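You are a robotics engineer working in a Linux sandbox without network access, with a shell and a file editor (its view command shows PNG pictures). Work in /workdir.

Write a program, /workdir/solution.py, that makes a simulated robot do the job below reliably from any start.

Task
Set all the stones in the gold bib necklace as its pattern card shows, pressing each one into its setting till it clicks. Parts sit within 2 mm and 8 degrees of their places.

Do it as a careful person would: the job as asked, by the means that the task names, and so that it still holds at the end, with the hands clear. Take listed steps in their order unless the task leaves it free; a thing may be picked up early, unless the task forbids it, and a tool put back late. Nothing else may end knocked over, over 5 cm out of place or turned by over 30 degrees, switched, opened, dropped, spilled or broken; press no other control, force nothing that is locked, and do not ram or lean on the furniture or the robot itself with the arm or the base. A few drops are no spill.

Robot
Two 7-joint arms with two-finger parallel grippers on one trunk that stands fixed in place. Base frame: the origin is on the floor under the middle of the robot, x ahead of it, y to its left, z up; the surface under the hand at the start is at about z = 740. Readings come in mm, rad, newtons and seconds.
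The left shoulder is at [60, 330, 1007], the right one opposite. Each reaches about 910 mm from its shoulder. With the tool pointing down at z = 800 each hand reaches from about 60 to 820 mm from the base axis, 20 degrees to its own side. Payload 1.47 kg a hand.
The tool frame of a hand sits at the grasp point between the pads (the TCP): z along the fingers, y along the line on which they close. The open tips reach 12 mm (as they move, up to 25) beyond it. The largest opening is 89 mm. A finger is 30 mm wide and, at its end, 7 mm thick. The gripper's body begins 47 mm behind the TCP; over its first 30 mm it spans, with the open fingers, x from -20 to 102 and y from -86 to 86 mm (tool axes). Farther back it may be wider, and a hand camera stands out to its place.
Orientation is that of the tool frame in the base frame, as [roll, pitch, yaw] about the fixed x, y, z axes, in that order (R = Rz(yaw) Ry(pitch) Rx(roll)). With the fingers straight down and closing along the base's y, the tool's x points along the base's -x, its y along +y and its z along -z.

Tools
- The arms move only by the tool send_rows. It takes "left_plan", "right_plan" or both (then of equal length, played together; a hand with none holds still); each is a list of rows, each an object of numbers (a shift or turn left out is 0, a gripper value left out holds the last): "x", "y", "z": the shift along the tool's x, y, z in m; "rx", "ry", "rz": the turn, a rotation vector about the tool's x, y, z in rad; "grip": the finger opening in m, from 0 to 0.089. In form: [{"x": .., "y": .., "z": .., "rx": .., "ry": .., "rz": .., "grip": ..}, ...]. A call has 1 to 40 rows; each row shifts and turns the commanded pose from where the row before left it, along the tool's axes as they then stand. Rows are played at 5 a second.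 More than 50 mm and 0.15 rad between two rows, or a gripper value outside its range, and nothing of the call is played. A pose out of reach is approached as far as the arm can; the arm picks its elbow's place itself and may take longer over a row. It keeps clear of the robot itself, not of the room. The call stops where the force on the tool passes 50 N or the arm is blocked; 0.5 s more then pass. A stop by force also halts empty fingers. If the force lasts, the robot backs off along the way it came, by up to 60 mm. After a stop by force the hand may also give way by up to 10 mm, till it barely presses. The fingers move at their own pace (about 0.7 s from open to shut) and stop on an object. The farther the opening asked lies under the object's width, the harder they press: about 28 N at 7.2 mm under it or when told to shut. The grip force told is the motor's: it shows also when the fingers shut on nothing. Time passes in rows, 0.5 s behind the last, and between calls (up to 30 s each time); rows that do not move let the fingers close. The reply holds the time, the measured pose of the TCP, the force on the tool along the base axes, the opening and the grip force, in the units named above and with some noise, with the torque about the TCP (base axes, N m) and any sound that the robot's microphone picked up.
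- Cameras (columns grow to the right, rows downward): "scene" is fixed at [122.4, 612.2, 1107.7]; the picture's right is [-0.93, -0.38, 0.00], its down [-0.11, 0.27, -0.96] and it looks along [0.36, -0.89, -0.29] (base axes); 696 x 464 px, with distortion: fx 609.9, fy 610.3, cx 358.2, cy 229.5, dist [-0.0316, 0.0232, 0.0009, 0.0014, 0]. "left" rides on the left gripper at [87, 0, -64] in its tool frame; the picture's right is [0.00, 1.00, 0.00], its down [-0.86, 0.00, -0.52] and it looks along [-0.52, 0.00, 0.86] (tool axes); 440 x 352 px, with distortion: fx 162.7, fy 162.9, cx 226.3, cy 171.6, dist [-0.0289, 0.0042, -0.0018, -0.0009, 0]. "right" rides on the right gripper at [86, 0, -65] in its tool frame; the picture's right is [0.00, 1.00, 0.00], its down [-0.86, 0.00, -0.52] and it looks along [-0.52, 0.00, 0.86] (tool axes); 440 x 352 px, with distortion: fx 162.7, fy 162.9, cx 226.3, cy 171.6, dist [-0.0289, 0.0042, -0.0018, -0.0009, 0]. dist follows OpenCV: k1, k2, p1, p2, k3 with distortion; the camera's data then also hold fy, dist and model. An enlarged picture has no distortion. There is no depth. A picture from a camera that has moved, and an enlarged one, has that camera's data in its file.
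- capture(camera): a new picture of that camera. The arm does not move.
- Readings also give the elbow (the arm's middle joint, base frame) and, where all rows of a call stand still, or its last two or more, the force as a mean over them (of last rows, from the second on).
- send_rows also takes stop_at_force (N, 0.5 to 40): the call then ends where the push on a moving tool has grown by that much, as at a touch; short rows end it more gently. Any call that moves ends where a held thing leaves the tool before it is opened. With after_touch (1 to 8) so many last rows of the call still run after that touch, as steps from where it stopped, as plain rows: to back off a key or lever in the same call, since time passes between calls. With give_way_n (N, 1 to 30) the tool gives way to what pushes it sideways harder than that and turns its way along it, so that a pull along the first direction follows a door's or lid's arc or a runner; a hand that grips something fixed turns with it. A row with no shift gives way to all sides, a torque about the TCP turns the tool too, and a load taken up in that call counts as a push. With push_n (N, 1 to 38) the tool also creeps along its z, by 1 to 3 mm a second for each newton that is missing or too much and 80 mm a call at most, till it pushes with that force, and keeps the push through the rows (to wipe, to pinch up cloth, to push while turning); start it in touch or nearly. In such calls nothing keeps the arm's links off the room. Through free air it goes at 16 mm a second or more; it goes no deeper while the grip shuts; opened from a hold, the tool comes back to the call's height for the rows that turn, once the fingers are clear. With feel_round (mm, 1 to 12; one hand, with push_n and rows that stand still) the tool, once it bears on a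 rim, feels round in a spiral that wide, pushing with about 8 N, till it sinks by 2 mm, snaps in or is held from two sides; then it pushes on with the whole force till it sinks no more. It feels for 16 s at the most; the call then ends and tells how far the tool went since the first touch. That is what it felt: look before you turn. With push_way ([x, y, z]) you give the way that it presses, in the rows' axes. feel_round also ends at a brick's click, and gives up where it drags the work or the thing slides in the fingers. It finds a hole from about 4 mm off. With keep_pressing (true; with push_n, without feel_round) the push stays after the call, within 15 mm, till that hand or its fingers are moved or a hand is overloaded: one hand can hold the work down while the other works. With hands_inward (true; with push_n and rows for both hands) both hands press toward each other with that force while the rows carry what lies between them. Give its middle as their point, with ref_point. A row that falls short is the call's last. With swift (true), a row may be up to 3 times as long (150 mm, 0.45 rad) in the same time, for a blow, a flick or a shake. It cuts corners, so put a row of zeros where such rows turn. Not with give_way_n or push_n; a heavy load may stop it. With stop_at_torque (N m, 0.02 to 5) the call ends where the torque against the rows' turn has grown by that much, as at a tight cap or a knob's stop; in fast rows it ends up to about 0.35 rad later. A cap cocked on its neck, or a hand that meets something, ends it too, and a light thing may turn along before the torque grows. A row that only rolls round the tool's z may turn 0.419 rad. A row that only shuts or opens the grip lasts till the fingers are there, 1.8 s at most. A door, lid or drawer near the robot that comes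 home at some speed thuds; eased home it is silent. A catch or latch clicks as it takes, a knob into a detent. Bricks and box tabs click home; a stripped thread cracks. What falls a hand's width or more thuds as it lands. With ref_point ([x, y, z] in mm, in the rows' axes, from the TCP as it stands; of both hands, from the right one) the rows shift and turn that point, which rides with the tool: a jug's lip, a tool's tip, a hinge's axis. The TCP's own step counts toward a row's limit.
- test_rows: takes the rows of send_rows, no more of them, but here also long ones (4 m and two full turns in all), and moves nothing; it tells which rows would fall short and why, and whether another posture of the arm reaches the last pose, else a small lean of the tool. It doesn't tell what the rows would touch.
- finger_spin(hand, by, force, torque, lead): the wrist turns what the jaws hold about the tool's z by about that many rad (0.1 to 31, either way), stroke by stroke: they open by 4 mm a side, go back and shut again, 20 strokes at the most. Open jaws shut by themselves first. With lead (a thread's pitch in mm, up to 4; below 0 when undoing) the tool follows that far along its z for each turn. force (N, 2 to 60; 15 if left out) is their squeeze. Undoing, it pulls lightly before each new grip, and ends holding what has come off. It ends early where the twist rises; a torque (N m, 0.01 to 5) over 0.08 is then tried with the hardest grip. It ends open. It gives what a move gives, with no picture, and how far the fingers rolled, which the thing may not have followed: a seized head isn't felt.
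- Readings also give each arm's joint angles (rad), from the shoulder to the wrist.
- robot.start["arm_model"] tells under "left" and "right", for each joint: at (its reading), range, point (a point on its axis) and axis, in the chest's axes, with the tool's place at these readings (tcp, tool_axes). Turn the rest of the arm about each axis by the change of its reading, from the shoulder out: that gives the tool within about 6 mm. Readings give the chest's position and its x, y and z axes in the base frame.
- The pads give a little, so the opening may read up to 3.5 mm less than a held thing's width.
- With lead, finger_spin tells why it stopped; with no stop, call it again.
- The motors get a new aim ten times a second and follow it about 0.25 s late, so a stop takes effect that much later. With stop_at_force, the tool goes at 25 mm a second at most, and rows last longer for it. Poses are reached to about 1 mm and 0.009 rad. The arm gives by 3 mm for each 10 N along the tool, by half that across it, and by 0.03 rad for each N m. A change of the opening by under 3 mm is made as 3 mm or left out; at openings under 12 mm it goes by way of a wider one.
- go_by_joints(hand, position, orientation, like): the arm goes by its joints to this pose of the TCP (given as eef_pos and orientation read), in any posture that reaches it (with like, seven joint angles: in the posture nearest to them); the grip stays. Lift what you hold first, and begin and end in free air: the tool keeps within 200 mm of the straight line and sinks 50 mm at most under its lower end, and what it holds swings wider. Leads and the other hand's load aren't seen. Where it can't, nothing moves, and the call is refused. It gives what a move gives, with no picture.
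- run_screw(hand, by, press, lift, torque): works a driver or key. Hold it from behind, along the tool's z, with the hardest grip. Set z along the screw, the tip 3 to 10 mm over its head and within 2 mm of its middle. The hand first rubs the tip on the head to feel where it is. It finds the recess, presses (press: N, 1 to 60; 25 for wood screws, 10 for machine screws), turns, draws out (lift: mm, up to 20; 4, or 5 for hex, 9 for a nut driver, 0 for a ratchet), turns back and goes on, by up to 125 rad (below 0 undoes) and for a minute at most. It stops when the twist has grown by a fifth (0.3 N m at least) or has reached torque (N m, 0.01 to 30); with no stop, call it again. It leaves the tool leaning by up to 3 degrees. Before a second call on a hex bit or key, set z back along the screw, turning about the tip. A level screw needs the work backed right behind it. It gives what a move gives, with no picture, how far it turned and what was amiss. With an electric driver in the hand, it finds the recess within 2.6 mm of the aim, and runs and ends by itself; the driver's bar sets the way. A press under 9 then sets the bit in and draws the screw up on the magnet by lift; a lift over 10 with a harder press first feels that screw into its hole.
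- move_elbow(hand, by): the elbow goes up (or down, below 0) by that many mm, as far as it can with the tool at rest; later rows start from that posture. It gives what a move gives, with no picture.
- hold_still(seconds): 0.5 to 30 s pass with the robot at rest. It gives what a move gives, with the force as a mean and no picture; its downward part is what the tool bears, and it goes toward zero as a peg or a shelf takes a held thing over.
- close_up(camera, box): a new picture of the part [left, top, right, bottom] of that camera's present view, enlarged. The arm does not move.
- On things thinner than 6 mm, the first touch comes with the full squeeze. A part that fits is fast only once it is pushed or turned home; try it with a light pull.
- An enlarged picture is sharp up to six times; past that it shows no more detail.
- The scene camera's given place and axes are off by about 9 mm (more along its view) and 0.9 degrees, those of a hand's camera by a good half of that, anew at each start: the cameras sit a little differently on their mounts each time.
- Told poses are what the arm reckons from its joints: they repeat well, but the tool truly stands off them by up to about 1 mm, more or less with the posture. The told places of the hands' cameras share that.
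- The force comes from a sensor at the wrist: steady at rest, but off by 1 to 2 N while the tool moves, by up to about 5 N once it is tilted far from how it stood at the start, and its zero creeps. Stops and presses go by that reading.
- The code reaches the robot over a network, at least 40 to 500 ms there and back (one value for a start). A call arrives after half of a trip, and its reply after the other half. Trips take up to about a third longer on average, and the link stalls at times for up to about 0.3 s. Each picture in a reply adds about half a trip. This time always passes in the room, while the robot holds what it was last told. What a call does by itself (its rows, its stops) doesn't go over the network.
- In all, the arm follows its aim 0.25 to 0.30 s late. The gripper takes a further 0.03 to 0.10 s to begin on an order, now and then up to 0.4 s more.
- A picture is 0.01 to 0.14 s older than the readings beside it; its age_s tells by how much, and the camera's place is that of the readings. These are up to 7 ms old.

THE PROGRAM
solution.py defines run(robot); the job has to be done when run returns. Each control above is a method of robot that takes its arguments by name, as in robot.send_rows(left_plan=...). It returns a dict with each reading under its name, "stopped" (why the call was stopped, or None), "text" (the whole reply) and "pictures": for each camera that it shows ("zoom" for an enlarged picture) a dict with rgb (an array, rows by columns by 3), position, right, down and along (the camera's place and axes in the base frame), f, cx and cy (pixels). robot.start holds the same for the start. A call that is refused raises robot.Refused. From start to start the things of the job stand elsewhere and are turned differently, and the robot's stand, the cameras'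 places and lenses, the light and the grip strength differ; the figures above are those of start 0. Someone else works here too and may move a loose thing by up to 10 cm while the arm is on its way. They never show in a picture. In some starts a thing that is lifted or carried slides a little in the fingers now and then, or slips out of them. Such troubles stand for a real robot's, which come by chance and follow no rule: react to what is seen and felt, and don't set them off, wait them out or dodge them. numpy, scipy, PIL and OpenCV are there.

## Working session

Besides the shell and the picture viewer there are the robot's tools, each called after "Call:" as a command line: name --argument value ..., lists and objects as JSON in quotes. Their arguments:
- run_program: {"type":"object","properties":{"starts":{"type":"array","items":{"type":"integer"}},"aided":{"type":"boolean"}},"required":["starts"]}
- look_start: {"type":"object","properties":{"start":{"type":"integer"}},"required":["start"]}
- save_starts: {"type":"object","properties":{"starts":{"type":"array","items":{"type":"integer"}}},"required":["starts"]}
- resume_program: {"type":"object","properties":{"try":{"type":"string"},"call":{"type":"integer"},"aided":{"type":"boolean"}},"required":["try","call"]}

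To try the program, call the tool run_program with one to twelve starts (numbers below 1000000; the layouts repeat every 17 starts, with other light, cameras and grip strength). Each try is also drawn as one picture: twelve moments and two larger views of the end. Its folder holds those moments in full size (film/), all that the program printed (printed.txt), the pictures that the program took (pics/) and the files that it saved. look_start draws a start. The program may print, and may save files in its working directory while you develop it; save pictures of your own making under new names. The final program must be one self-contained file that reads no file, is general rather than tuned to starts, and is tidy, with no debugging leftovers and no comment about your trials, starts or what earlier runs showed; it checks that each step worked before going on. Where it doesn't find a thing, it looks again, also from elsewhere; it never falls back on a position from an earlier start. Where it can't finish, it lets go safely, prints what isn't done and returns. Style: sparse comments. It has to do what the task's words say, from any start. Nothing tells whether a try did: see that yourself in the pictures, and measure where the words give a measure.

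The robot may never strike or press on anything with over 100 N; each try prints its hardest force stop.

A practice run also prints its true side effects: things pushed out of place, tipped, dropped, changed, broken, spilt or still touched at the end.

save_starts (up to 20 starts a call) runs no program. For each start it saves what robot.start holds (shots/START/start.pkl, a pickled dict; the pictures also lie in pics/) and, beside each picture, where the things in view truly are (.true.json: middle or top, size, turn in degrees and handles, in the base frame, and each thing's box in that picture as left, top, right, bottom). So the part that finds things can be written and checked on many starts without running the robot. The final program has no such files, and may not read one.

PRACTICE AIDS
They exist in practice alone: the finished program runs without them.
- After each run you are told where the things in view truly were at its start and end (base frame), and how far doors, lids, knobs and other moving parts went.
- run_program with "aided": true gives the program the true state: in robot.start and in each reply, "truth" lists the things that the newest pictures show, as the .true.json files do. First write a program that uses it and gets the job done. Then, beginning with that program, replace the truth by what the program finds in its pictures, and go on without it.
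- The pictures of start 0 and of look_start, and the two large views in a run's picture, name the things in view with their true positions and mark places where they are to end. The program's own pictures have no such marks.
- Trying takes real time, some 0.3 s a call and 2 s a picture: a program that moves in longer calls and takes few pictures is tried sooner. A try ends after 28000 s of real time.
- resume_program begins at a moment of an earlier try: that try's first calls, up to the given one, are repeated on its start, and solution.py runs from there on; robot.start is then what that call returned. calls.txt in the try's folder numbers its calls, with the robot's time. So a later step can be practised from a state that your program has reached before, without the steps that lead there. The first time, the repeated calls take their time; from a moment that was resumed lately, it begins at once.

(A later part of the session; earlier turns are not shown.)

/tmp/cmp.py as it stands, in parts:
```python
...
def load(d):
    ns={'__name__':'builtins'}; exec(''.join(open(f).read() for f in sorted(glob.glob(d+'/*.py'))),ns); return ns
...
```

Call:
run_program --starts '[212,213,214,215,216,217,218,219,220,221,222,223]'

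```text
start 212: the program ran to its end; ended at 766 s after 486 calls; force stops 0; side effects: none; picture: runs/021_start212/film.png
truly, at the start (base frame, mm): teardrop stone middle [489.0, -344.0, 750.0], turned -101.0 degrees; square stone middle [539.0, -11.0, 750.0], turned -89.0 degrees; hexagon stone middle [431.0, -384.0, 750.0], turned -101.0 degrees; oval stone middle [439.0, 38.0, 750.0], turned -89.0 degrees; oval stone middle [529.0, -403.0, 750.0], turned -101.0 degrees; round stone middle [489.0, -12.0, 750.0], turned -89.0 degrees; round stone middle [587.0, -363.0, 750.0], turned -101.0 degrees; round stone middle [440.0, -335.0, 750.0], turned -101.0 degrees; round stone middle [589.0, 40.0, 750.0], turned -89.0 degrees; square stone middle [539.0, 39.0, 750.0], turned -89.0 degrees; square stone middle [480.0, -393.0, 750.0], turned -101.0 degrees; round stone middle [538.0, -353.0, 750.0], turned -101.0 degrees; round stone middle [439.0, -12.0, 750.0], turned -89.0 degrees; yarn peg middle [502.0, 135.0, 801.0], turned -90.0 degrees; yarn peg middle [550.0, 135.0, 801.0], turned -90.0 degrees; stone tray middle [509.0, -373.0, 744.0], turned -101.0 degrees
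truly, at the end (base frame, mm): teardrop stone middle [467.0, -176.0, 769.0], turned -90.0 degrees; square stone middle [506.0, -175.0, 769.0], turned -90.0 degrees; hexagon stone middle [540.0, -175.0, 769.0], turned -89.0 degrees; oval stone middle [513.0, -213.0, 769.0], turned -90.0 degrees; oval stone middle [512.0, -138.0, 769.0], turned -90.0 degrees; round stone middle [546.0, -143.0, 769.0], turned -89.0 degrees; round stone middle [547.0, -207.0, 769.0], turned -113.0 degrees; round stone middle [530.0, -104.0, 769.0], turned -89.0 degrees; round stone middle [531.0, -247.0, 769.0], turned -89.0 degrees; square stone middle [565.0, -116.0, 769.0], turned -90.0 degrees; square stone middle [566.0, -234.0, 769.0], turned -90.0 degrees; round stone middle [593.0, -251.0, 769.0], turned -113.0 degrees; round stone middle [592.0, -98.0, 769.0], turned -89.0 degrees; bib necklace middle [568.0, -175.0, 763.0], turned -90.0 degrees; stone tray middle [515.0, 14.0, 744.0], turned -89.0 degrees; stone tray middle [510.0, -373.0, 744.0], turned -101.0 degrees
All stones are set.

start 213: the program ran to its end; ended at 793 s after 453 calls; force stops 0; side effects: none; picture: runs/021_start213/film.png
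truly, at the start (base frame, mm): teardrop stone middle [548.0, -406.0, 750.0], turned -87.0 degrees; square stone middle [587.0, -65.0, 750.0], turned -91.0 degrees; hexagon stone middle [501.0, -459.0, 750.0], turned -87.0 degrees; oval stone middle [488.0, -14.0, 750.0], turned -91.0 degrees; oval stone middle [601.0, -453.0, 750.0], turned -87.0 degrees; round stone middle [537.0, -64.0, 750.0], turned -91.0 degrees; round stone middle [648.0, -401.0, 750.0], turned -87.0 degrees; round stone middle [498.0, -409.0, 750.0], turned -87.0 degrees; round stone middle [638.0, -16.0, 750.0], turned -91.0 degrees; square stone middle [588.0, -15.0, 750.0], turned -91.0 degrees; square stone middle [551.0, -456.0, 750.0], turned -87.0 degrees; round stone middle [598.0, -404.0, 750.0], turned -87.0 degrees; round stone middle [487.0, -64.0, 750.0], turned -91.0 degrees; yarn peg middle [552.0, 85.0, 801.0], turned -90.0 degrees; winding handle middle [504.0, 85.0, 778.0], turned -90.0 degrees; yarn peg middle [600.0, 85.0, 801.0], turned -90.0 degrees
truly, at the end (base frame, mm): teardrop stone middle [517.0, -225.0, 769.0], turned -90.0 degrees; square stone middle [556.0, -225.0, 769.0], turned -90.0 degrees; hexagon stone middle [590.0, -225.0, 769.0], turned -90.0 degrees; oval stone middle [563.0, -262.0, 769.0], turned -90.0 degrees; oval stone middle [563.0, -187.0, 769.0], turned -90.0 degrees; round stone middle [597.0, -193.0, 769.0], turned -90.0 degrees; round stone middle [597.0, -257.0, 769.0], turned -91.0 degrees; round stone middle [581.0, -296.0, 769.0], turned -90.0 degrees; round stone middle [581.0, -153.0, 769.0], turned -90.0 degrees; square stone middle [616.0, -166.0, 769.0], turned -90.0 degrees; square stone middle [615.0, -284.0, 769.0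], turned -91.0 degrees; round stone middle [643.0, -302.0, 769.0], turned -89.0 degrees; round stone middle [643.0, -148.0, 769.0], turned -90.0 degrees; bib necklace middle [619.0, -225.0, 763.0], turned -90.0 degrees; stone tray middle [563.0, -39.0, 744.0], turned -91.0 degrees; stone tray middle [576.0, -430.0, 744.0], turned -87.0 degrees
All stones are set.

start 214: the program ran to its end; ended at 689 s after 474 calls; force stops 0; side effects: none; picture: runs/021_start214/film.png
truly, at the start (base frame, mm): teardrop stone middle [493.0, -374.0, 750.0], turned -86.0 degrees; square stone middle [579.0, -8.0, 750.0], turned -95.0 degrees; hexagon stone middle [448.0, -428.0, 750.0], turned -86.0 degrees; oval stone middle [484.0, 50.0, 750.0], turned -95.0 degrees; oval stone middle [547.0, -420.0, 750.0], turned -86.0 degrees; round stone middle [530.0, -4.0, 750.0], turned -95.0 degrees; round stone middle [593.0, -366.0, 750.0], turned -86.0 degrees; round stone middle [444.0, -378.0, 750.0], turned -86.0 degrees; round stone middle [633.0, 38.0, 750.0], turned -95.0 degrees; square stone middle [583.0, 42.0, 750.0], turned -95.0 degrees; square stone middle [497.0, -424.0, 750.0], turned -86.0 degrees; round stone middle [543.0, -370.0, 750.0], turned -86.0 degrees; round stone middle [480.0, 0.0, 750.0], turned -95.0 degrees; yarn peg middle [552.0, 135.0, 801.0], turned -90.0 degrees; winding handle middle [504.0, 135.0, 778.0], turned -90.0 degrees; yarn peg middle [600.0, 135.0, 801.0], turned -90.0 degrees
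truly, at the end (base frame, mm): teardrop stone middle [516.0, -171.0, 769.0], turned -92.0 degrees; square stone middle [555.0, -172.0, 769.0], turned -92.0 degrees; hexagon stone middle [589.0, -173.0, 769.0], turned -91.0 degrees; oval stone middle [562.0, -135.0, 769.0], turned -92.0 degrees; oval stone middle [560.0, -210.0, 769.0], turned -92.0 degrees; round stone middle [595.0, -206.0, 769.0], turned -92.0 degrees; round stone middle [596.0, -142.0, 769.0], turned -91.0 degrees; round stone middle [578.0, -245.0, 769.0], turned -92.0 degrees; round stone middle [582.0, -102.0, 769.0], turned -92.0 degrees; square stone middle [612.0, -233.0, 769.0], turned -92.0 degrees; square stone middle [616.0, -115.0, 769.0], turned -92.0 degrees; round stone middle [639.0, -251.0, 769.0], turned -92.0 degrees; round stone middle [644.0, -98.0, 769.0], turned -89.0 degrees; bib necklace middle [617.0, -174.0, 763.0], turned -92.0 degrees; stone tray middle [558.0, 20.0, 744.0], turned -95.0 degrees; stone tray middle [521.0, -397.0, 744.0], turned -86.0 degrees
All stones are set.

start 215: the program ran to its end; ended at 771 s after 486 calls; force stops 0; side effects: none; picture: runs/021_start215/film.png
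truly, at the start (base frame, mm): teardrop stone middle [636.0, -362.0, 750.0], turned -95.0 degrees; square stone middle [568.0, -4.0, 750.0], turned -89.0 degrees; hexagon stone middle [581.0, -407.0, 750.0], turned -95.0 degrees; oval stone middle [467.0, 44.0, 750.0], turned -89.0 degrees; oval stone middle [681.0, -416.0, 750.0], turned -95.0 degrees; round stone middle [518.0, -5.0, 750.0], turned -89.0 degrees; round stone middle [735.0, -371.0, 750.0], turned -95.0 degrees; round stone middle [586.0, -357.0, 750.0], turned -95.0 degrees; round stone middle [617.0, 47.0, 750.0], turned -89.0 degrees; square stone middle [567.0, 46.0, 750.0], turned -89.0 degrees; square stone middle [631.0, -412.0, 750.0], turned -95.0 degrees; round stone middle [685.0, -367.0, 750.0], turned -95.0 degrees; round stone middle [468.0, -6.0, 750.0], turned -89.0 degrees; yarn peg middle [552.0, 135.0, 801.0], turned -90.0 degrees; winding handle middle [504.0, 135.0, 778.0], turned -90.0 degrees; yarn peg middle [600.0, 135.0, 801.0], turned -90.0 degrees
truly, at the end (base frame, mm): teardrop stone middle [517.0, -170.0, 769.0], turned -92.0 degrees; square stone middle [556.0, -171.0, 769.0], turned -92.0 degrees; hexagon stone middle [590.0, -173.0, 769.0], turned -92.0 degrees; oval stone middle [563.0, -134.0, 769.0], turned -92.0 degrees; oval stone middle [561.0, -209.0, 769.0], turned -92.0 degrees; round stone middle [595.0, -205.0, 769.0], turned -92.0 degrees; round stone middle [597.0, -141.0, 769.0], turned -93.0 degrees; round stone middle [578.0, -244.0, 769.0], turned -92.0 degrees; round stone middle [583.0, -101.0, 769.0], turned -91.0 degrees; square stone middle [613.0, -232.0, 769.0], turned -92.0 degrees; square stone middle [617.0, -114.0, 769.0], turned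 -91.0 degrees; round stone middle [640.0, -251.0, 769.0], turned -92.0 degrees; round stone middle [645.0, -98.0, 769.0], turned -91.0 degrees; bib necklace middle [618.0, -174.0, 763.0], turned -92.0 degrees; stone tray middle [544.0, 21.0, 744.0], turned -89.0 degrees; stone tray middle [659.0, -389.0, 744.0], turned -95.0 degrees
All stones are set.

start 216: the program ran to its end; ended at 1021 s after 721 calls; force stops 1, the hardest at 50 N; side effects: none; picture: runs/021_start216/film.png
truly, at the start (base frame, mm): teardrop stone middle [595.0, -341.0, 750.0], turned -98.0 degrees; square stone middle [666.0, -9.0, 750.0], turned -96.0 degrees; hexagon stone middle [539.0, -383.0, 750.0], turned -98.0 degrees; oval stone middle [571.0, 51.0, 750.0], turned -96.0 degrees; oval stone middle [638.0, -397.0, 750.0], turned -98.0 degrees; round stone middle [616.0, -4.0, 750.0], turned -96.0 degrees; round stone middle [694.0, -354.0, 750.0], turned -98.0 degrees; round stone middle [546.0, -334.0, 750.0], turned -98.0 degrees; round stone middle [720.0, 36.0, 750.0], turned -96.0 degrees; square stone middle [671.0, 41.0, 750.0], turned -96.0 degrees; square stone middle [589.0, -390.0, 750.0], turned -98.0 degrees; round stone middle [645.0, -347.0, 750.0], turned -98.0 degrees; round stone middle [566.0, 1.0, 750.0], turned -96.0 degrees; stone tray middle [617.0, -369.0, 744.0], turned -98.0 degrees; winding handle middle [554.0, 135.0, 778.0], turned -90.0 degrees; yarn peg middle [602.0, 135.0, 801.0], turned -90.0 degrees
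truly, at the end (base frame, mm): teardrop stone middle [567.0, -171.0, 769.0], turned -92.0 degrees; square stone middle [606.0, -172.0, 769.0], turned -92.0 degrees; hexagon stone middle [640.0, -173.0, 769.0], turned -91.0 degrees; oval stone middle [611.0, -210.0, 769.0], turned -90.0 degrees; oval stone middle [613.0, -135.0, 769.0], turned -90.0 degrees; round stone middle [647.0, -141.0, 769.0], turned -92.0 degrees; round stone middle [646.0, -205.0, 769.0], turned -91.0 degrees; round stone middle [629.0, -244.0, 769.0], turned -114.0 degrees; round stone middle [632.0, -102.0, 769.0], turned -91.0 degrees; square stone middle [667.0, -115.0, 769.0], turned -92.0 degrees; square stone middle [663.0, -233.0, 769.0], turned -92.0 degrees; round stone middle [691.0, -251.0, 769.0], turned -91.0 degrees; round stone middle [695.0, -98.0, 769.0], turned -92.0 degrees; bib necklace middle [668.0, -174.0, 763.0], turned -92.0 degrees; stone tray middle [644.0, 19.0, 744.0], turned -96.0 degrees; stone tray middle [617.0, -369.0, 744.0], turned -98.0 degrees
All stones are set.

start 217: the program ran to its end; ended at 849 s after 470 calls; force stops 0; side effects: none; picture: runs/021_start217/film.png
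truly, at the start (base frame, mm): teardrop stone middle [516.0, -432.0, 750.0], turned -90.0 degrees; square stone middle [593.0, -56.0, 750.0], turned -82.0 degrees; hexagon stone middle [466.0, -481.0, 750.0], turned -90.0 degrees; oval stone middle [487.0, -21.0, 750.0], turned -82.0 degrees; oval stone middle [566.0, -482.0, 750.0], turned -90.0 degrees; round stone middle [543.0, -63.0, 750.0], turned -82.0 degrees; round stone middle [616.0, -432.0, 750.0], turned -90.0 degrees; round stone middle [466.0, -431.0, 750.0], turned -90.0 degrees; round stone middle [635.0, 1.0, 750.0], turned -82.0 degrees; square stone middle [586.0, -6.0, 750.0], turned -82.0 degrees; square stone middle [516.0, -482.0, 750.0], turned -90.0 degrees; round stone middle [566.0, -432.0, 750.0], turned -90.0 degrees; round stone middle [494.0, -70.0, 750.0], turned -82.0 degrees; yarn peg middle [552.0, 85.0, 801.0], turned -90.0 degrees; winding handle middle [504.0, 85.0, 778.0], turned -90.0 degrees; yarn peg middle [600.0, 85.0, 801.0], turned -90.0 degrees
truly, at the end (base frame, mm): teardrop stone middle [517.0, -221.0, 769.0], turned -92.0 degrees; square stone middle [556.0, -222.0, 769.0], turned -91.0 degrees; hexagon stone middle [590.0, -223.0, 769.0], turned -91.0 degrees; oval stone middle [562.0, -260.0, 769.0], turned -92.0 degrees; oval stone middle [564.0, -185.0, 769.0], turned -91.0 degrees; round stone middle [598.0, -191.0, 769.0], turned -92.0 degrees; round stone middle [596.0, -255.0, 769.0], turned -91.0 degrees; round stone middle [579.0, -294.0, 769.0], turned -92.0 degrees; round stone middle [583.0, -151.0, 769.0], turned -90.0 degrees; square stone middle [617.0, -165.0, 769.0], turned -91.0 degrees; square stone middle [614.0, -283.0, 769.0], turned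 -91.0 degrees; round stone middle [641.0, -301.0, 769.0], turned -92.0 degrees; round stone middle [645.0, -148.0, 769.0], turned -90.0 degrees; bib necklace middle [618.0, -224.0, 763.0], turned -91.0 degrees; stone tray middle [565.0, -34.0, 744.0], turned -82.0 degrees; stone tray middle [542.0, -457.0, 744.0], turned -90.0 degrees
All stones are set.

start 218: the program ran to its end; ended at 695 s after 469 calls; force stops 0; side effects: none; picture: runs/021_start218/film.png
truly, at the start (base frame, mm): teardrop stone middle [498.0, -442.0, 750.0], turned -103.0 degrees; square stone middle [541.0, -111.0, 750.0], turned -89.0 degrees; hexagon stone middle [438.0, -479.0, 750.0], turned -103.0 degrees; oval stone middle [441.0, -63.0, 750.0], turned -89.0 degrees; oval stone middle [535.0, -502.0, 750.0], turned -103.0 degrees; round stone middle [491.0, -112.0, 750.0], turned -89.0 degrees; round stone middle [595.0, -464.0, 750.0], turned -103.0 degrees; round stone middle [449.0, -430.0, 750.0], turned -103.0 degrees; round stone middle [591.0, -60.0, 750.0], turned -89.0 degrees; square stone middle [541.0, -61.0, 750.0], turned -89.0 degrees; square stone middle [487.0, -490.0, 750.0], turned -103.0 degrees; round stone middle [547.0, -453.0, 750.0], turned -103.0 degrees; round stone middle [441.0, -113.0, 750.0], turned -89.0 degrees; yarn peg middle [552.0, 35.0, 801.0], turned -90.0 degrees; winding handle middle [504.0, 35.0, 778.0], turned -90.0 degrees; yarn peg middle [600.0, 35.0, 801.0], turned -90.0 degrees
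truly, at the end (base frame, mm): teardrop stone middle [516.0, -268.0, 769.0], turned -93.0 degrees; square stone middle [555.0, -270.0, 769.0], turned -93.0 degrees; hexagon stone middle [589.0, -272.0, 769.0], turned -92.0 degrees; oval stone middle [563.0, -232.0, 769.0], turned -93.0 degrees; oval stone middle [559.0, -308.0, 769.0], turned -93.0 degrees; round stone middle [597.0, -240.0, 769.0], turned -93.0 degrees; round stone middle [594.0, -304.0, 769.0], turned -116.0 degrees; round stone middle [583.0, -200.0, 769.0], turned -115.0 degrees; round stone middle [576.0, -342.0, 769.0], turned -93.0 degrees; square stone middle [617.0, -214.0, 769.0], turned -93.0 degrees; square stone middle [611.0, -332.0, 769.0], turned -93.0 degrees; round stone middle [637.0, -351.0, 769.0], turned -93.0 degrees; round stone middle [645.0, -198.0, 769.0], turned -91.0 degrees; bib necklace middle [617.0, -273.0, 763.0], turned -93.0 degrees; stone tray middle [517.0, -86.0, 744.0], turned -89.0 degrees; stone tray middle [517.0, -472.0, 744.0], turned -103.0 degrees
All stones are set.

start 219: the program ran to its end; ended at 667 s after 450 calls; force stops 0; side effects: none; picture: runs/021_start219/film.png
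truly, at the start (base frame, mm): teardrop stone middle [351.0, -348.0, 750.0], turned -96.0 degrees; square stone middle [439.0, -5.0, 750.0], turned -91.0 degrees; hexagon stone middle [296.0, -392.0, 750.0], turned -96.0 degrees; oval stone middle [340.0, 48.0, 750.0], turned -91.0 degrees; oval stone middle [396.0, -402.0, 750.0], turned -96.0 degrees; round stone middle [389.0, -4.0, 750.0], turned -91.0 degrees; round stone middle [451.0, -358.0, 750.0], turned -96.0 degrees; round stone middle [301.0, -342.0, 750.0], turned -96.0 degrees; round stone middle [490.0, 44.0, 750.0], turned -91.0 degrees; square stone middle [440.0, 45.0, 750.0], turned -91.0 degrees; square stone middle [346.0, -397.0, 750.0], turned -96.0 degrees; round stone middle [401.0, -353.0, 750.0], turned -96.0 degrees; round stone middle [339.0, -2.0, 750.0], turned -91.0 degrees; yarn peg middle [402.0, 135.0, 801.0], turned -90.0 degrees; yarn peg middle [450.0, 135.0, 801.0], turned -90.0 degrees; yarn peg middle [498.0, 135.0, 801.0], turned -90.0 degrees
truly, at the end (base frame, mm): teardrop stone middle [367.0, -173.0, 769.0], turned -91.0 degrees; square stone middle [406.0, -174.0, 769.0], turned -90.0 degrees; hexagon stone middle [440.0, -174.0, 769.0], turned -91.0 degrees; oval stone middle [413.0, -136.0, 769.0], turned -90.0 degrees; oval stone middle [412.0, -212.0, 769.0], turned -90.0 degrees; round stone middle [447.0, -206.0, 769.0], turned -92.0 degrees; round stone middle [447.0, -142.0, 769.0], turned -89.0 degrees; round stone middle [432.0, -103.0, 769.0], turned -91.0 degrees; round stone middle [430.0, -246.0, 769.0], turned -91.0 degrees; square stone middle [466.0, -115.0, 769.0], turned -91.0 degrees; square stone middle [465.0, -233.0, 769.0], turned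 -91.0 degrees; round stone middle [492.0, -251.0, 769.0], turned -91.0 degrees; round stone middle [494.0, -98.0, 769.0], turned -90.0 degrees; bib necklace middle [469.0, -174.0, 763.0], turned -91.0 degrees; stone tray middle [416.0, 21.0, 744.0], turned -91.0 degrees; stone tray middle [374.0, -375.0, 744.0], turned -96.0 degrees
All stones are set.

start 220: the program ran to its end; ended at 706 s after 481 calls; force stops 0; side effects: none; picture: runs/021_start220/film.png
truly, at the start (base frame, mm): teardrop stone middle [587.0, -432.0, 750.0], turned -90.0 degrees; square stone middle [711.0, -44.0, 750.0], turned -92.0 degrees; hexagon stone middle [536.0, -482.0, 750.0], turned -90.0 degrees; oval stone middle [613.0, 10.0, 750.0], turned -92.0 degrees; oval stone middle [636.0, -482.0, 750.0], turned -90.0 degrees; round stone middle [661.0, -42.0, 750.0], turned -92.0 degrees; round stone middle [687.0, -432.0, 750.0], turned -90.0 degrees; round stone middle [537.0, -432.0, 750.0], turned -90.0 degrees; round stone middle [763.0, 5.0, 750.0], turned -92.0 degrees; square stone middle [713.0, 6.0, 750.0], turned -92.0 degrees; square stone middle [586.0, -482.0, 750.0], turned -90.0 degrees; round stone middle [637.0, -432.0, 750.0], turned -90.0 degrees; round stone middle [611.0, -40.0, 750.0], turned -92.0 degrees; stone tray middle [612.0, -457.0, 744.0], turned -90.0 degrees; winding handle middle [604.0, 85.0, 778.0], turned -90.0 degrees; bib necklace middle [716.0, -225.0, 763.0], turned -90.0 degrees
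truly, at the end (base frame, mm): teardrop stone middle [614.0, -215.0, 769.0], turned -95.0 degrees; square stone middle [653.0, -219.0, 769.0], turned -95.0 degrees; hexagon stone middle [686.0, -222.0, 769.0], turned -95.0 degrees; oval stone middle [662.0, -182.0, 769.0], turned -94.0 degrees; oval stone middle [656.0, -257.0, 769.0], turned -95.0 degrees; round stone middle [690.0, -254.0, 769.0], turned -95.0 degrees; round stone middle [696.0, -190.0, 769.0], turned -95.0 degrees; round stone middle [671.0, -292.0, 769.0], turned -95.0 degrees; round stone middle [683.0, -150.0, 769.0], turned -94.0 degrees; square stone middle [706.0, -283.0, 769.0], turned -95.0 degrees; square stone middle [717.0, -165.0, 769.0], turned -93.0 degrees; round stone middle [732.0, -302.0, 769.0], turned -96.0 degrees; round stone middle [746.0, -150.0, 769.0], turned -95.0 degrees; bib necklace middle [715.0, -224.0, 763.0], turned -95.0 degrees; stone tray middle [688.0, -17.0, 744.0], turned -92.0 degrees; stone tray middle [613.0, -457.0, 744.0], turned -90.0 degrees
All stones are set.

start 221: the program ran to its end; ended at 664 s after 444 calls; force stops 0; side effects: none; picture: runs/021_start221/film.png
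truly, at the start (base frame, mm): teardrop stone middle [418.0, -363.0, 750.0], turned -98.0 degrees; square stone middle [405.0, -5.0, 750.0], turned -88.0 degrees; hexagon stone middle [361.0, -405.0, 750.0], turned -98.0 degrees; oval stone middle [303.0, 41.0, 750.0], turned -88.0 degrees; oval stone middle [460.0, -420.0, 750.0], turned -98.0 degrees; round stone middle [355.0, -7.0, 750.0], turned -88.0 degrees; round stone middle [517.0, -378.0, 750.0], turned -98.0 degrees; round stone middle [368.0, -356.0, 750.0], turned -98.0 degrees; round stone middle [453.0, 47.0, 750.0], turned -88.0 degrees; square stone middle [403.0, 45.0, 750.0], turned -88.0 degrees; square stone middle [411.0, -413.0, 750.0], turned -98.0 degrees; round stone middle [467.0, -370.0, 750.0], turned -98.0 degrees; round stone middle [305.0, -9.0, 750.0], turned -88.0 degrees; yarn peg middle [450.0, 135.0, 801.0], turned -90.0 degrees; stone tray middle [439.0, -392.0, 744.0], turned -98.0 degrees; yarn peg middle [498.0, 135.0, 801.0], turned -90.0 degrees
truly, at the end (base frame, mm): teardrop stone middle [367.0, -173.0, 769.0], turned -92.0 degrees; square stone middle [406.0, -174.0, 769.0], turned -91.0 degrees; hexagon stone middle [440.0, -174.0, 769.0], turned -91.0 degrees; oval stone middle [413.0, -136.0, 769.0], turned -91.0 degrees; oval stone middle [412.0, -211.0, 769.0], turned -91.0 degrees; round stone middle [446.0, -206.0, 769.0], turned -91.0 degrees; round stone middle [447.0, -142.0, 769.0], turned -90.0 degrees; round stone middle [430.0, -245.0, 769.0], turned -91.0 degrees; round stone middle [432.0, -102.0, 769.0], turned -90.0 degrees; square stone middle [466.0, -115.0, 769.0], turned -90.0 degrees; square stone middle [464.0, -233.0, 769.0], turned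 -91.0 degrees; round stone middle [494.0, -98.0, 769.0], turned -91.0 degrees; round stone middle [492.0, -251.0, 769.0], turned -91.0 degrees; bib necklace middle [468.0, -174.0, 763.0], turned -91.0 degrees; stone tray middle [379.0, 20.0, 744.0], turned -88.0 degrees; stone tray middle [440.0, -392.0, 744.0], turned -98.0 degrees
All stones are set.

start 222: the program ran to its end; ended at 759 s after 468 calls; force stops 0; side effects: none; picture: runs/021_start222/film.png
truly, at the start (base frame, mm): teardrop stone middle [561.0, -339.0, 750.0], turned -92.0 degrees; square stone middle [659.0, -16.0, 750.0], turned -90.0 degrees; hexagon stone middle [510.0, -387.0, 750.0], turned -92.0 degrees; oval stone middle [559.0, 34.0, 750.0], turned -90.0 degrees; oval stone middle [610.0, -390.0, 750.0], turned -92.0 degrees; round stone middle [609.0, -16.0, 750.0], turned -90.0 degrees; round stone middle [661.0, -342.0, 750.0], turned -92.0 degrees; round stone middle [511.0, -337.0, 750.0], turned -92.0 degrees; round stone middle [709.0, 34.0, 750.0], turned -90.0 degrees; square stone middle [659.0, 34.0, 750.0], turned -90.0 degrees; square stone middle [560.0, -389.0, 750.0], turned -92.0 degrees; round stone middle [611.0, -340.0, 750.0], turned -92.0 degrees; round stone middle [559.0, -16.0, 750.0], turned -90.0 degrees; winding handle middle [554.0, 135.0, 778.0], turned -90.0 degrees; yarn peg middle [602.0, 135.0, 801.0], turned -90.0 degrees; yarn peg middle [650.0, 135.0, 801.0], turned -90.0 degrees
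truly, at the end (base frame, mm): teardrop stone middle [567.0, -176.0, 769.0], turned -89.0 degrees; square stone middle [606.0, -175.0, 769.0], turned -90.0 degrees; hexagon stone middle [640.0, -175.0, 769.0], turned -90.0 degrees; oval stone middle [613.0, -213.0, 769.0], turned -89.0 degrees; oval stone middle [612.0, -138.0, 769.0], turned -89.0 degrees; round stone middle [646.0, -143.0, 769.0], turned -90.0 degrees; round stone middle [647.0, -207.0, 769.0], turned -90.0 degrees; round stone middle [630.0, -104.0, 769.0], turned -89.0 degrees; round stone middle [631.0, -247.0, 769.0], turned -90.0 degrees; square stone middle [665.0, -234.0, 769.0], turned -90.0 degrees; square stone middle [665.0, -116.0, 769.0], turned -89.0 degrees; round stone middle [692.0, -98.0, 769.0], turned -88.0 degrees; round stone middle [693.0, -251.0, 769.0], turned -90.0 degrees; bib necklace middle [668.0, -175.0, 763.0], turned -90.0 degrees; stone tray middle [635.0, 10.0, 744.0], turned -90.0 degrees; stone tray middle [586.0, -365.0, 744.0], turned -92.0 degrees
All stones are set.

start 223: the program ran to its end; ended at 937 s after 645 calls; force stops 0; side effects: none; picture: runs/021_start223/film.png
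truly, at the start (base frame, mm): teardrop stone middle [614.0, -344.0, 750.0], turned -87.0 degrees; square stone middle [633.0, -15.0, 750.0], turned -90.0 degrees; hexagon stone middle [566.0, -396.0, 750.0], turned -87.0 degrees; oval stone middle [534.0, 36.0, 750.0], turned -90.0 degrees; oval stone middle [666.0, -392.0, 750.0], turned -87.0 degrees; round stone middle [583.0, -15.0, 750.0], turned -90.0 degrees; round stone middle [714.0, -340.0, 750.0], turned -87.0 degrees; round stone middle [564.0, -346.0, 750.0], turned -87.0 degrees; round stone middle [684.0, 35.0, 750.0], turned -90.0 degrees; square stone middle [634.0, 35.0, 750.0], turned -90.0 degrees; square stone middle [616.0, -394.0, 750.0], turned -87.0 degrees; round stone middle [664.0, -342.0, 750.0], turned -87.0 degrees; round stone middle [533.0, -14.0, 750.0], turned -90.0 degrees; winding handle middle [554.0, 135.0, 778.0], turned -90.0 degrees; yarn peg middle [602.0, 135.0, 801.0], turned -90.0 degrees; yarn peg middle [650.0, 135.0, 801.0], turned -90.0 degrees
truly, at the end (base frame, mm): teardrop stone middle [567.0, -171.0, 769.0], turned -92.0 degrees; square stone middle [606.0, -172.0, 769.0], turned -92.0 degrees; hexagon stone middle [640.0, -173.0, 769.0], turned -91.0 degrees; oval stone middle [614.0, -134.0, 769.0], turned -92.0 degrees; oval stone middle [612.0, -210.0, 769.0], turned -91.0 degrees; round stone middle [646.0, -205.0, 769.0], turned -92.0 degrees; round stone middle [648.0, -141.0, 769.0], turned -91.0 degrees; round stone middle [633.0, -101.0, 769.0], turned -91.0 degrees; round stone middle [629.0, -244.0, 769.0], turned -91.0 degrees; square stone middle [667.0, -115.0, 769.0], turned -91.0 degrees; square stone middle [664.0, -233.0, 769.0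], turned -91.0 degrees; round stone middle [691.0, -251.0, 769.0], turned -92.0 degrees; round stone middle [695.0, -98.0, 769.0], turned -93.0 degrees; bib necklace middle [669.0, -174.0, 763.0], turned -92.0 degrees; stone tray middle [610.0, 11.0, 744.0], turned -90.0 degrees; stone tray middle [642.0, -368.0, 744.0], turned -87.0 degrees
All stones are set.
```

View /workdir/runs/021_start216/film.png

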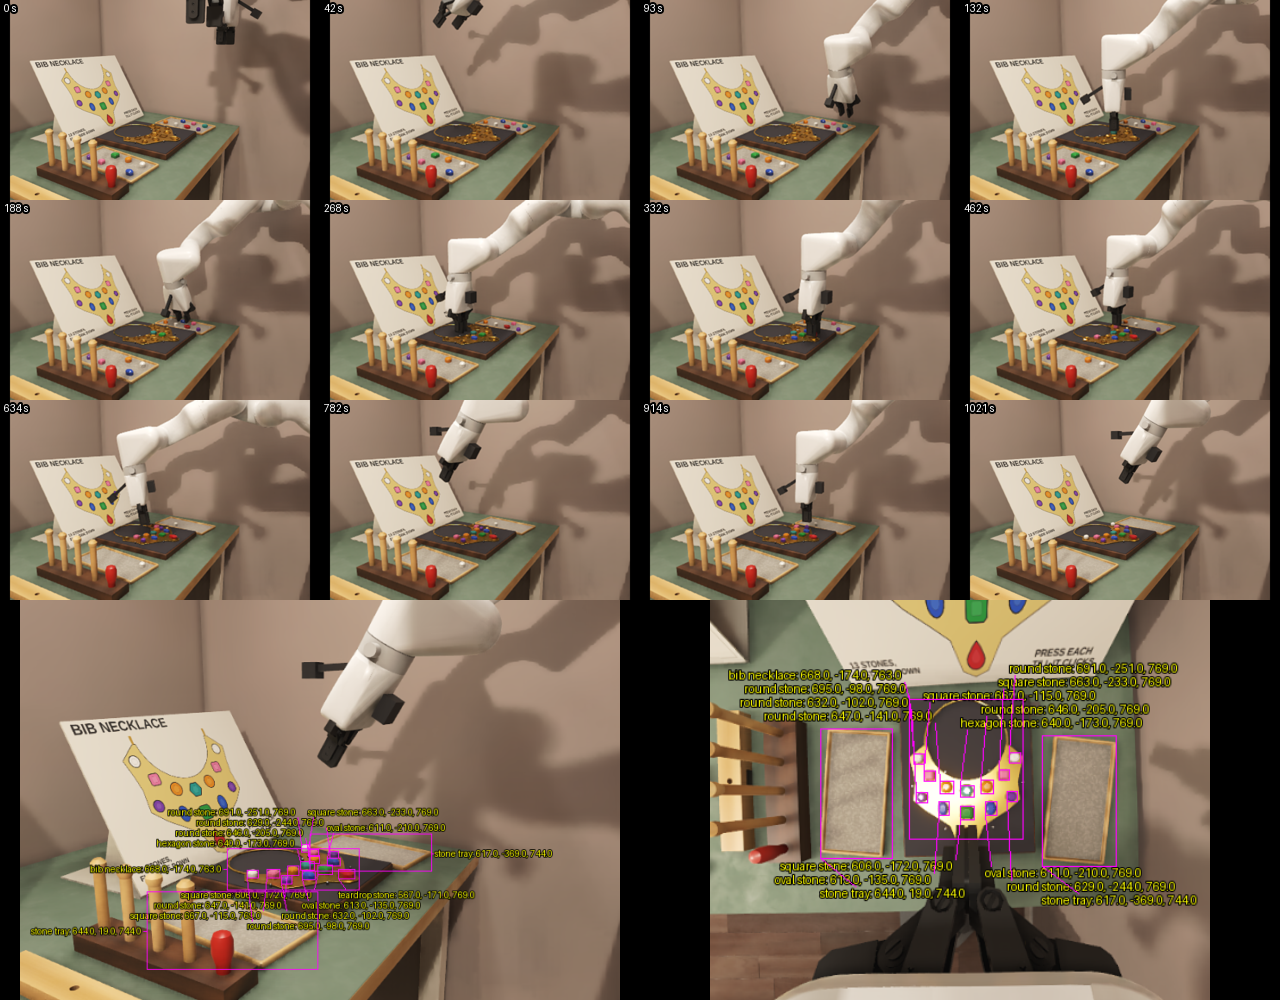

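```bash
cd /workdir; cp solution.py dev/final_b.py; cp -r dev/src dev/src_v21; ls runs/021_start216/film; ls runs/021_start216/pics | wc -l; ls runs/021_start216/pics | head -40; head -30 runs/021_start216/calls.txt; cat runs/021_start216/printed.txt; cat dev/calls.py
```

```text
00_0s.png
01_42s.png
02_93s.png
03_132s.png
04_188s.png
05_268s.png
06_332s.png
07_462s.png
08_634s.png
09_782s.png
10_914s.png
11_1021s.png
494
000_left.json
000_left.png
000_right.json
000_right.png
000_scene.json
000_scene.png
004_right.json
004_right.png
008_zoom.json
008_zoom.png
010_zoom.json
010_zoom.png
012_zoom.json
012_zoom.png
015_zoom.json
015_zoom.png
020_zoom.json
020_zoom.png
022_zoom.json
022_zoom.png
025_right.json
025_right.png
030_zoom.json
030_zoom.png
031_zoom.json
031_zoom.png
033_zoom.json
033_zoom.png
035_zoom.json
035_zoom.png
037_zoom.json
037_zoom.png
039_zoom.json
039_zoom.png
040_zoom.json
040_zoom.png
041_zoom.json
041_zoom.png
042_zoom.json
042_zoom.png
1 2.3 s send_rows
2 8.0 s send_rows
3 8.2 s capture
4 11.0 s go_by_joints
5 13.3 s send_rows
6 13.4 s close_up
7 15.1 s send_rows
8 15.2 s close_up
9 18.2 s send_rows
10 18.4 s close_up
11 20.0 s send_rows
12 20.3 s close_up
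13 21.9 s go_by_joints
14 23.2 s go_by_joints
15 27.6 s send_rows
16 27.8 s close_up
17 29.4 s send_rows
18 29.5 s close_up
19 36.0 s send_rows
20 36.1 s capture
21 42.4 s go_by_joints
22 43.8 s go_by_joints
23 45.9 s send_rows
24 46.1 s close_up
25 55.0 s close_up
26 61.0 s close_up
27 69.7 s close_up
28 80.2 s close_up
29 80.6 s close_up
30 82.0 s close_up
All stones are set.
import sys,pickle,numpy as np
np.set_printoptions(suppress=True,precision=1,linewidth=250)
L=pickle.load(open(sys.argv[1]+'/log.pkl','rb'))
for i in range(int(sys.argv[2]),int(sys.argv[3])+1):
    n,kw,o=L[i]
    if 'right_eef_pos' not in o: print(i,n,kw); continue
    rows=kw.get('right_plan',[])
    g=[round(r['grip']*1000,1) for r in rows if 'grip' in r]
    print(i,n,len(rows),'g',g[-1:] ,'f',kw.get('stop_at_force',''),'t',round(o['clock'],1),np.array(o['right_eef_pos']),np.round(np.degrees(o['right_orientation'])),'w',o['right_gripper_width'],o['right_gripper_force'],'F',np.array(o['right_contact_force']),(o.get('stopped') or '')[:70],o.get('heard') or '')
```

```bash
cd /workdir; sed -n '380,721p' runs/021_start216/calls.txt | awk '{printf "%s:%s:%s  ", $1,$2,substr($4,1,5); if(NR%12==0) print ""}'; echo; cat dev/mont.py; cat runs/021_start216/pics/030_zoom.json
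```

```text
380:630.1:send_  381:632.6:send_  382:633.8:send_  383:634.7:send_  384:638.1:send_  385:638.2:close  386:638.7:close  387:639.0:close  388:639.4:close  389:639.8:close  390:643.8:send_  391:643.9:close  
392:645.3:send_  393:646.6:send_  394:647.7:send_  395:648.8:send_  396:649.8:send_  397:652.7:send_  398:652.9:close  399:655.2:send_  400:655.3:close  401:655.7:close  402:656.1:close  403:656.5:close  
404:657.0:close  405:657.4:close  406:657.8:close  407:658.1:close  408:660.2:send_  409:660.4:close  410:661.0:close  411:661.4:close  412:662.0:close  413:662.5:close  414:663.1:close  415:663.6:close  
416:663.9:close  417:665.3:go_by  418:666.7:go_by  419:669.2:send_  420:669.4:close  421:669.8:close  422:670.3:close  423:670.7:close  424:671.4:close  425:672.2:close  426:672.9:close  427:673.3:close  
428:674.9:go_by  429:678.5:send_  430:678.6:close  431:682.5:send_  432:684.0:send_  433:685.0:send_  434:686.3:send_  435:687.2:send_  436:690.4:send_  437:690.5:close  438:692.9:send_  439:693.0:close  
440:693.6:close  441:694.0:close  442:694.5:close  443:695.0:close  444:695.6:close  445:696.0:close  446:696.4:close  447:698.6:send_  448:698.7:close  449:699.4:close  450:700.0:close  451:700.6:close  
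452:701.0:close  453:701.6:close  454:702.1:close  455:702.5:close  456:705.3:send_  457:705.4:close  458:705.9:close  459:706.6:close  460:706.9:close  461:707.6:close  462:708.3:close  463:708.7:close  
464:709.1:close  465:713.6:send_  466:713.8:close  467:717.8:send_  468:719.3:send_  469:720.4:send_  470:721.5:send_  471:722.5:send_  472:726.5:send_  473:726.6:close  474:729.0:send_  475:729.1:close  
476:729.7:close  477:730.3:close  478:730.7:close  479:731.2:close  480:731.6:close  481:732.1:close  482:732.5:close  483:734.7:send_  484:734.9:close  485:735.5:close  486:736.0:close  487:736.6:close  
488:737.1:close  489:737.6:close  490:738.0:close  491:738.5:close  492:740.1:go_by  493:742.6:send_  494:742.8:close  495:743.3:close  496:743.9:close  497:744.3:close  498:744.8:close  499:745.6:close  
500:746.1:close  501:746.5:close  502:748.0:go_by  503:751.5:send_  504:751.7:close  505:755.3:go_by  506:756.7:go_by  507:758.9:send_  508:759.0:close  509:761.6:send_  510:763.0:send_  511:764.5:send_  
512:765.6:send_  513:766.8:send_  514:770.3:send_  515:770.5:close  516:772.0:go_by  517:773.3:go_by  518:774.7:go_by  519:776.8:send_  520:777.0:close  521:777.4:close  522:777.9:close  523:778.3:close  
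524:778.8:close  525:779.2:close  526:779.5:close  527:779.9:close  528:782.0:send_  529:782.2:close  530:782.7:close  531:783.1:close  532:783.6:close  533:784.0:close  534:784.5:close  535:784.8:close  
536:785.2:close  537:788.0:send_  538:788.1:close  539:788.6:close  540:789.1:close  541:789.5:close  542:790.0:close  543:790.5:close  544:790.9:close  545:791.3:close  546:795.7:send_  547:795.8:close  
548:801.3:send_  549:801.5:close  550:805.7:send_  551:805.9:close  552:808.7:send_  553:810.0:send_  554:811.1:send_  555:812.7:send_  556:813.6:send_  557:816.5:send_  558:816.7:close  559:818.9:send_  
560:819.1:close  561:819.5:close  562:819.9:close  563:820.2:close  564:820.7:close  565:821.1:close  566:821.5:close  567:821.8:close  568:823.9:send_  569:824.1:close  570:824.5:close  571:824.8:close  
572:825.3:close  573:825.7:close  574:826.2:close  575:826.6:close  576:826.9:close  577:829.7:send_  578:829.9:close  579:830.3:close  580:830.7:close  581:831.1:close  582:831.8:close  583:832.5:close  
584:833.1:close  585:833.5:close  586:837.2:send_  587:837.4:close  588:841.0:send_  589:842.5:send_  590:843.7:send_  591:844.8:send_  592:845.8:send_  593:848.5:send_  594:848.7:close  595:851.1:send_  
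596:851.2:close  597:851.7:close  598:852.1:close  599:852.5:close  600:852.9:close  601:853.4:close  602:853.7:close  603:854.1:close  604:856.2:send_  605:856.4:close  606:857.1:close  607:857.6:close  
608:858.0:close  609:858.4:close  610:859.1:close  611:859.5:close  612:860.0:close  613:861.6:go_by  614:864.2:send_  615:864.3:close  616:864.9:close  617:865.4:close  618:865.9:close  619:866.6:close  
620:867.2:close  621:867.7:close  622:868.1:close  623:872.8:send_  624:873.0:close  625:876.1:send_  626:877.9:send_  627:879.0:send_  628:880.8:send_  629:882.5:send_  630:884.6:send_  631:885.7:send_  
632:886.8:send_  633:890.4:send_  634:890.6:close  635:892.8:send_  636:893.0:close  637:895.7:send_  638:897.6:send_  639:899.0:send_  640:900.3:go_by  641:901.6:go_by  642:903.6:send_  643:903.7:close  
644:905.4:send_  645:906.5:send_  646:908.7:send_  647:909.8:send_  648:910.8:send_  649:911.0:close  650:913.5:send_  651:915.1:send_  652:917.0:send_  653:918.7:send_  654:920.5:send_  655:921.8:send_  
656:922.7:send_  657:924.5:send_  658:924.6:close  659:927.5:send_  660:927.6:close  661:929.4:send_  662:931.9:send_  663:934.4:send_  664:935.3:send_  665:936.4:send_  666:939.0:send_  667:939.2:close  
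668:940.9:send_  669:942.0:send_  670:944.2:send_  671:945.3:send_  672:946.5:send_  673:946.6:close  674:948.1:send_  675:949.7:send_  676:951.6:send_  677:953.3:send_  678:955.0:send_  679:956.8:send_  
680:958.5:send_  681:960.2:send_  682:962.0:send_  683:962.9:send_  684:964.8:send_  685:965.0:close  686:969.6:send_  687:969.8:close  688:971.4:send_  689:973.7:send_  690:975.6:send_  691:976.6:send_  
692:977.7:send_  693:980.5:send_  694:982.3:send_  695:984.6:send_  696:985.8:send_  697:986.8:send_  698:989.8:send_  699:990.0:close  700:991.3:send_  701:993.3:send_  702:994.4:send_  703:996.2:send_  
704:996.3:close  705:998.1:send_  706:999.2:send_  707:1001.2:send_  708:1002.5:send_  709:1003.4:send_  710:1003.6:close  711:1005.0:send_  712:1006.6:send_  713:1008.5:send_  714:1010.2:send_  715:1011.9:send_  
716:1013.7:send_  717:1015.4:send_  718:1017.1:send_  719:1018.0:send_  720:1019.0:send_  721:1021.4:send_  
import sys,glob
from PIL import Image, ImageDraw
def mont(files,out,cols=4,scale=1):
    ims=[Image.open(f).convert('RGB') for f in files]
    w=max(i.width for i in ims); h=max(i.height for i in ims)
    w=min(w,440);h=min(h,352)
    M=Image.new('RGB',(int(w*scale)*cols,int(h*scale)*((len(ims)+cols-1)//cols)))
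    for k,(i,f) in enumerate(zip(ims,files)):
        i=i.resize((int(w*scale),int(h*scale)),Image.LANCZOS) if (i.width>440 or scale!=1) else i
        ImageDraw.Draw(i).text((2,2),f.split('/')[-1][:-4],fill=(255,255,0))
        M.paste(i,((k%cols)*int(w*scale),(k//cols)*int(h*scale)))
    M.save(out)
if __name__=='__main__':
    mont(sys.argv[4:],sys.argv[1],int(sys.argv[2]),float(sys.argv[3]))
{"position": [629.9, -174.7, 1120.0], "right": [0.0067, -1.0, -0.0002], "down": [-1.0, -0.0067, 0.0012], "along": [-0.0012, 0.0002, -1.0], "f": 539.8, "cx": -118.9, "cy": -12.7, "age_s": 0.027}
```

```bash
cd /workdir; P=runs/021_start216/pics; ls $P | grep png | awk -F_ '$1>440' | tr '\n' ' '; python3 - <<'EOF'
import json,glob
for f in sorted(glob.glob('/workdir/runs/021_start216/pics/*_zoom.json'),key=lambda f:int(f.split('/')[-1].split('_')[0])):
    k=int(f.split('/')[-1].split('_')[0])
    if 420<k<800:
        d=json.load(open(f))
        if d['position'][2]<960: print(k,d['position'],d['f'])
EOF
```

```text
444_zoom.png 446_zoom.png 447_zoom.png 448_zoom.png 449_zoom.png 450_zoom.png 451_zoom.png 452_zoom.png 453_zoom.png 455_zoom.png 456_zoom.png 457_zoom.png 458_zoom.png 459_zoom.png 460_zoom.png 461_zoom.png 462_zoom.png 467_zoom.png 468_zoom.png 469_zoom.png 470_zoom.png 471_zoom.png 472_zoom.png 473_zoom.png 474_zoom.png 477_zoom.png 484_zoom.png 486_zoom.png 487_zoom.png 488_zoom.png 489_zoom.png 490_zoom.png 491_zoom.png 492_zoom.png 493_zoom.png 495_zoom.png 496_zoom.png 497_zoom.png 498_zoom.png 499_zoom.png 500_zoom.png 501_zoom.png 502_zoom.png 505_zoom.png 506_zoom.png 507_zoom.png 508_zoom.png 509_zoom.png 510_zoom.png 511_zoom.png 512_zoom.png 514_zoom.png 521_zoom.png 523_zoom.png 524_zoom.png 525_zoom.png 526_zoom.png 527_zoom.png 528_zoom.png 529_zoom.png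 530_zoom.png 532_zoom.png 533_zoom.png 534_zoom.png 535_zoom.png 536_zoom.png 537_zoom.png 538_zoom.png 539_zoom.png 543_zoom.png 544_zoom.png 545_zoom.png 546_zoom.png 547_zoom.png 548_zoom.png 549_zoom.png 550_zoom.png 553_zoom.png 557_zoom.png 564_zoom.png 569_zoom.png 570_zoom.png 571_zoom.png 572_zoom.png 573_zoom.png 574_zoom.png 575_zoom.png 576_zoom.png 579_zoom.png 580_zoom.png 581_zoom.png 582_zoom.png 583_zoom.png 584_zoom.png 585_zoom.png 586_zoom.png 588_zoom.png 589_zoom.png 590_zoom.png 591_zoom.png 592_zoom.png 593_zoom.png 594_zoom.png 595_zoom.png 597_zoom.png 599_zoom.png 601_zoom.png 608_zoom.png 610_zoom.png 611_zoom.png 612_zoom.png 613_zoom.png 614_zoom.png 615_zoom.png 616_zoom.png 617_zoom.png 620_zoom.png 621_zoom.png 622_zoom.png 623_zoom.png 624_zoom.png 625_zoom.png 626_zoom.png 627_zoom.png 629_zoom.png 630_zoom.png 631_zoom.png 632_zoom.png 633_zoom.png 634_zoom.png 635_zoom.png 636_zoom.png 638_zoom.png 645_zoom.png 647_zoom.png 648_zoom.png 649_zoom.png 650_zoom.png 651_zoom.png 652_zoom.png 653_zoom.png 654_zoom.png 656_zoom.png 657_zoom.png 658_zoom.png 659_zoom.png 660_zoom.png 661_zoom.png 662_zoom.png 663_zoom.png 666_zoom.png 667_zoom.png 668_zoom.png 669_zoom.png 670_zoom.png 671_zoom.png 672_zoom.png 674_zoom.png 676_zoom.png 686_zoom.png 688_zoom.png 695_zoom.png 701_zoom.png 711_zoom.png 713_zoom.png 720_zoom.png 726_zoom.png 739_zoom.png 741_zoom.png 753_zoom.png 758_zoom.png 764_zoom.png 437 [692.1, -173.4, 878.2] 719.8
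444 [677.8, -173.6, 947.5] 286.1
477 [691.6, -172.3, 877.3] 719.0
484 [677.6, -173.2, 947.0] 284.7
514 [643.1, -149.0, 877.9] 902.5
521 [677.9, -173.0, 948.0] 287.4
553 [691.7, -168.8, 877.4] 727.9
557 [647.5, -142.0, 879.3] 947.4
564 [678.1, -174.6, 947.7] 286.2
597 [632.3, -319.0, 876.8] 944.6
599 [674.1, -158.2, 878.0] 747.2
601 [698.8, -173.9, 879.0] 737.9
608 [678.5, -173.5, 947.9] 287.1
638 [698.5, -175.5, 877.3] 727.9
645 [678.4, -173.5, 947.9] 287.1
676 [620.7, -318.9, 877.4] 946.0
686 [678.5, -174.1, 947.0] 284.8
688 [776.5, -158.5, 877.1] 947.4
695 [699.9, -231.8, 878.1] 873.3
701 [713.0, -228.5, 877.4] 946.0
711 [677.0, -173.7, 947.5] 286.1
713 [650.0, 8.7, 876.9] 947.4
720 [763.9, -84.4, 877.5] 873.3
726 [779.3, -81.0, 878.1] 946.0
739 [678.7, -174.7, 947.9] 285.6
741 [676.5, -261.0, 862.1] 915.2
753 [772.7, -202.7, 877.3] 861.7
758 [759.6, -267.0, 878.1] 887.7
764 [773.6, -269.4, 877.6] 947.4
```

```bash
cd /workdir; P=runs/021_start216/pics; python3 dev/mont.py /tmp/m.png 4 0.75 $(for k in 437 477 514 553 557 597 599 601 638 676 688 713; do echo $P/${k}_zoom.png; done); python3 dev/mont.py /tmp/m2.png 4 0.8 $(for k in 030 031 033 035 037 039 040 041 042; do echo $P/${k}_zoom.png; done) $P/025_right.png; ls $P | grep png | awk -F_ '$1>24 && $1<80' | tr '\n' ' '
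```

```text
025_right.png 030_zoom.png 031_zoom.png 033_zoom.png 035_zoom.png 037_zoom.png 039_zoom.png 040_zoom.png 041_zoom.png 042_zoom.png 047_zoom.png 062_zoom.png 068_zoom.png 075_zoom.png 
```

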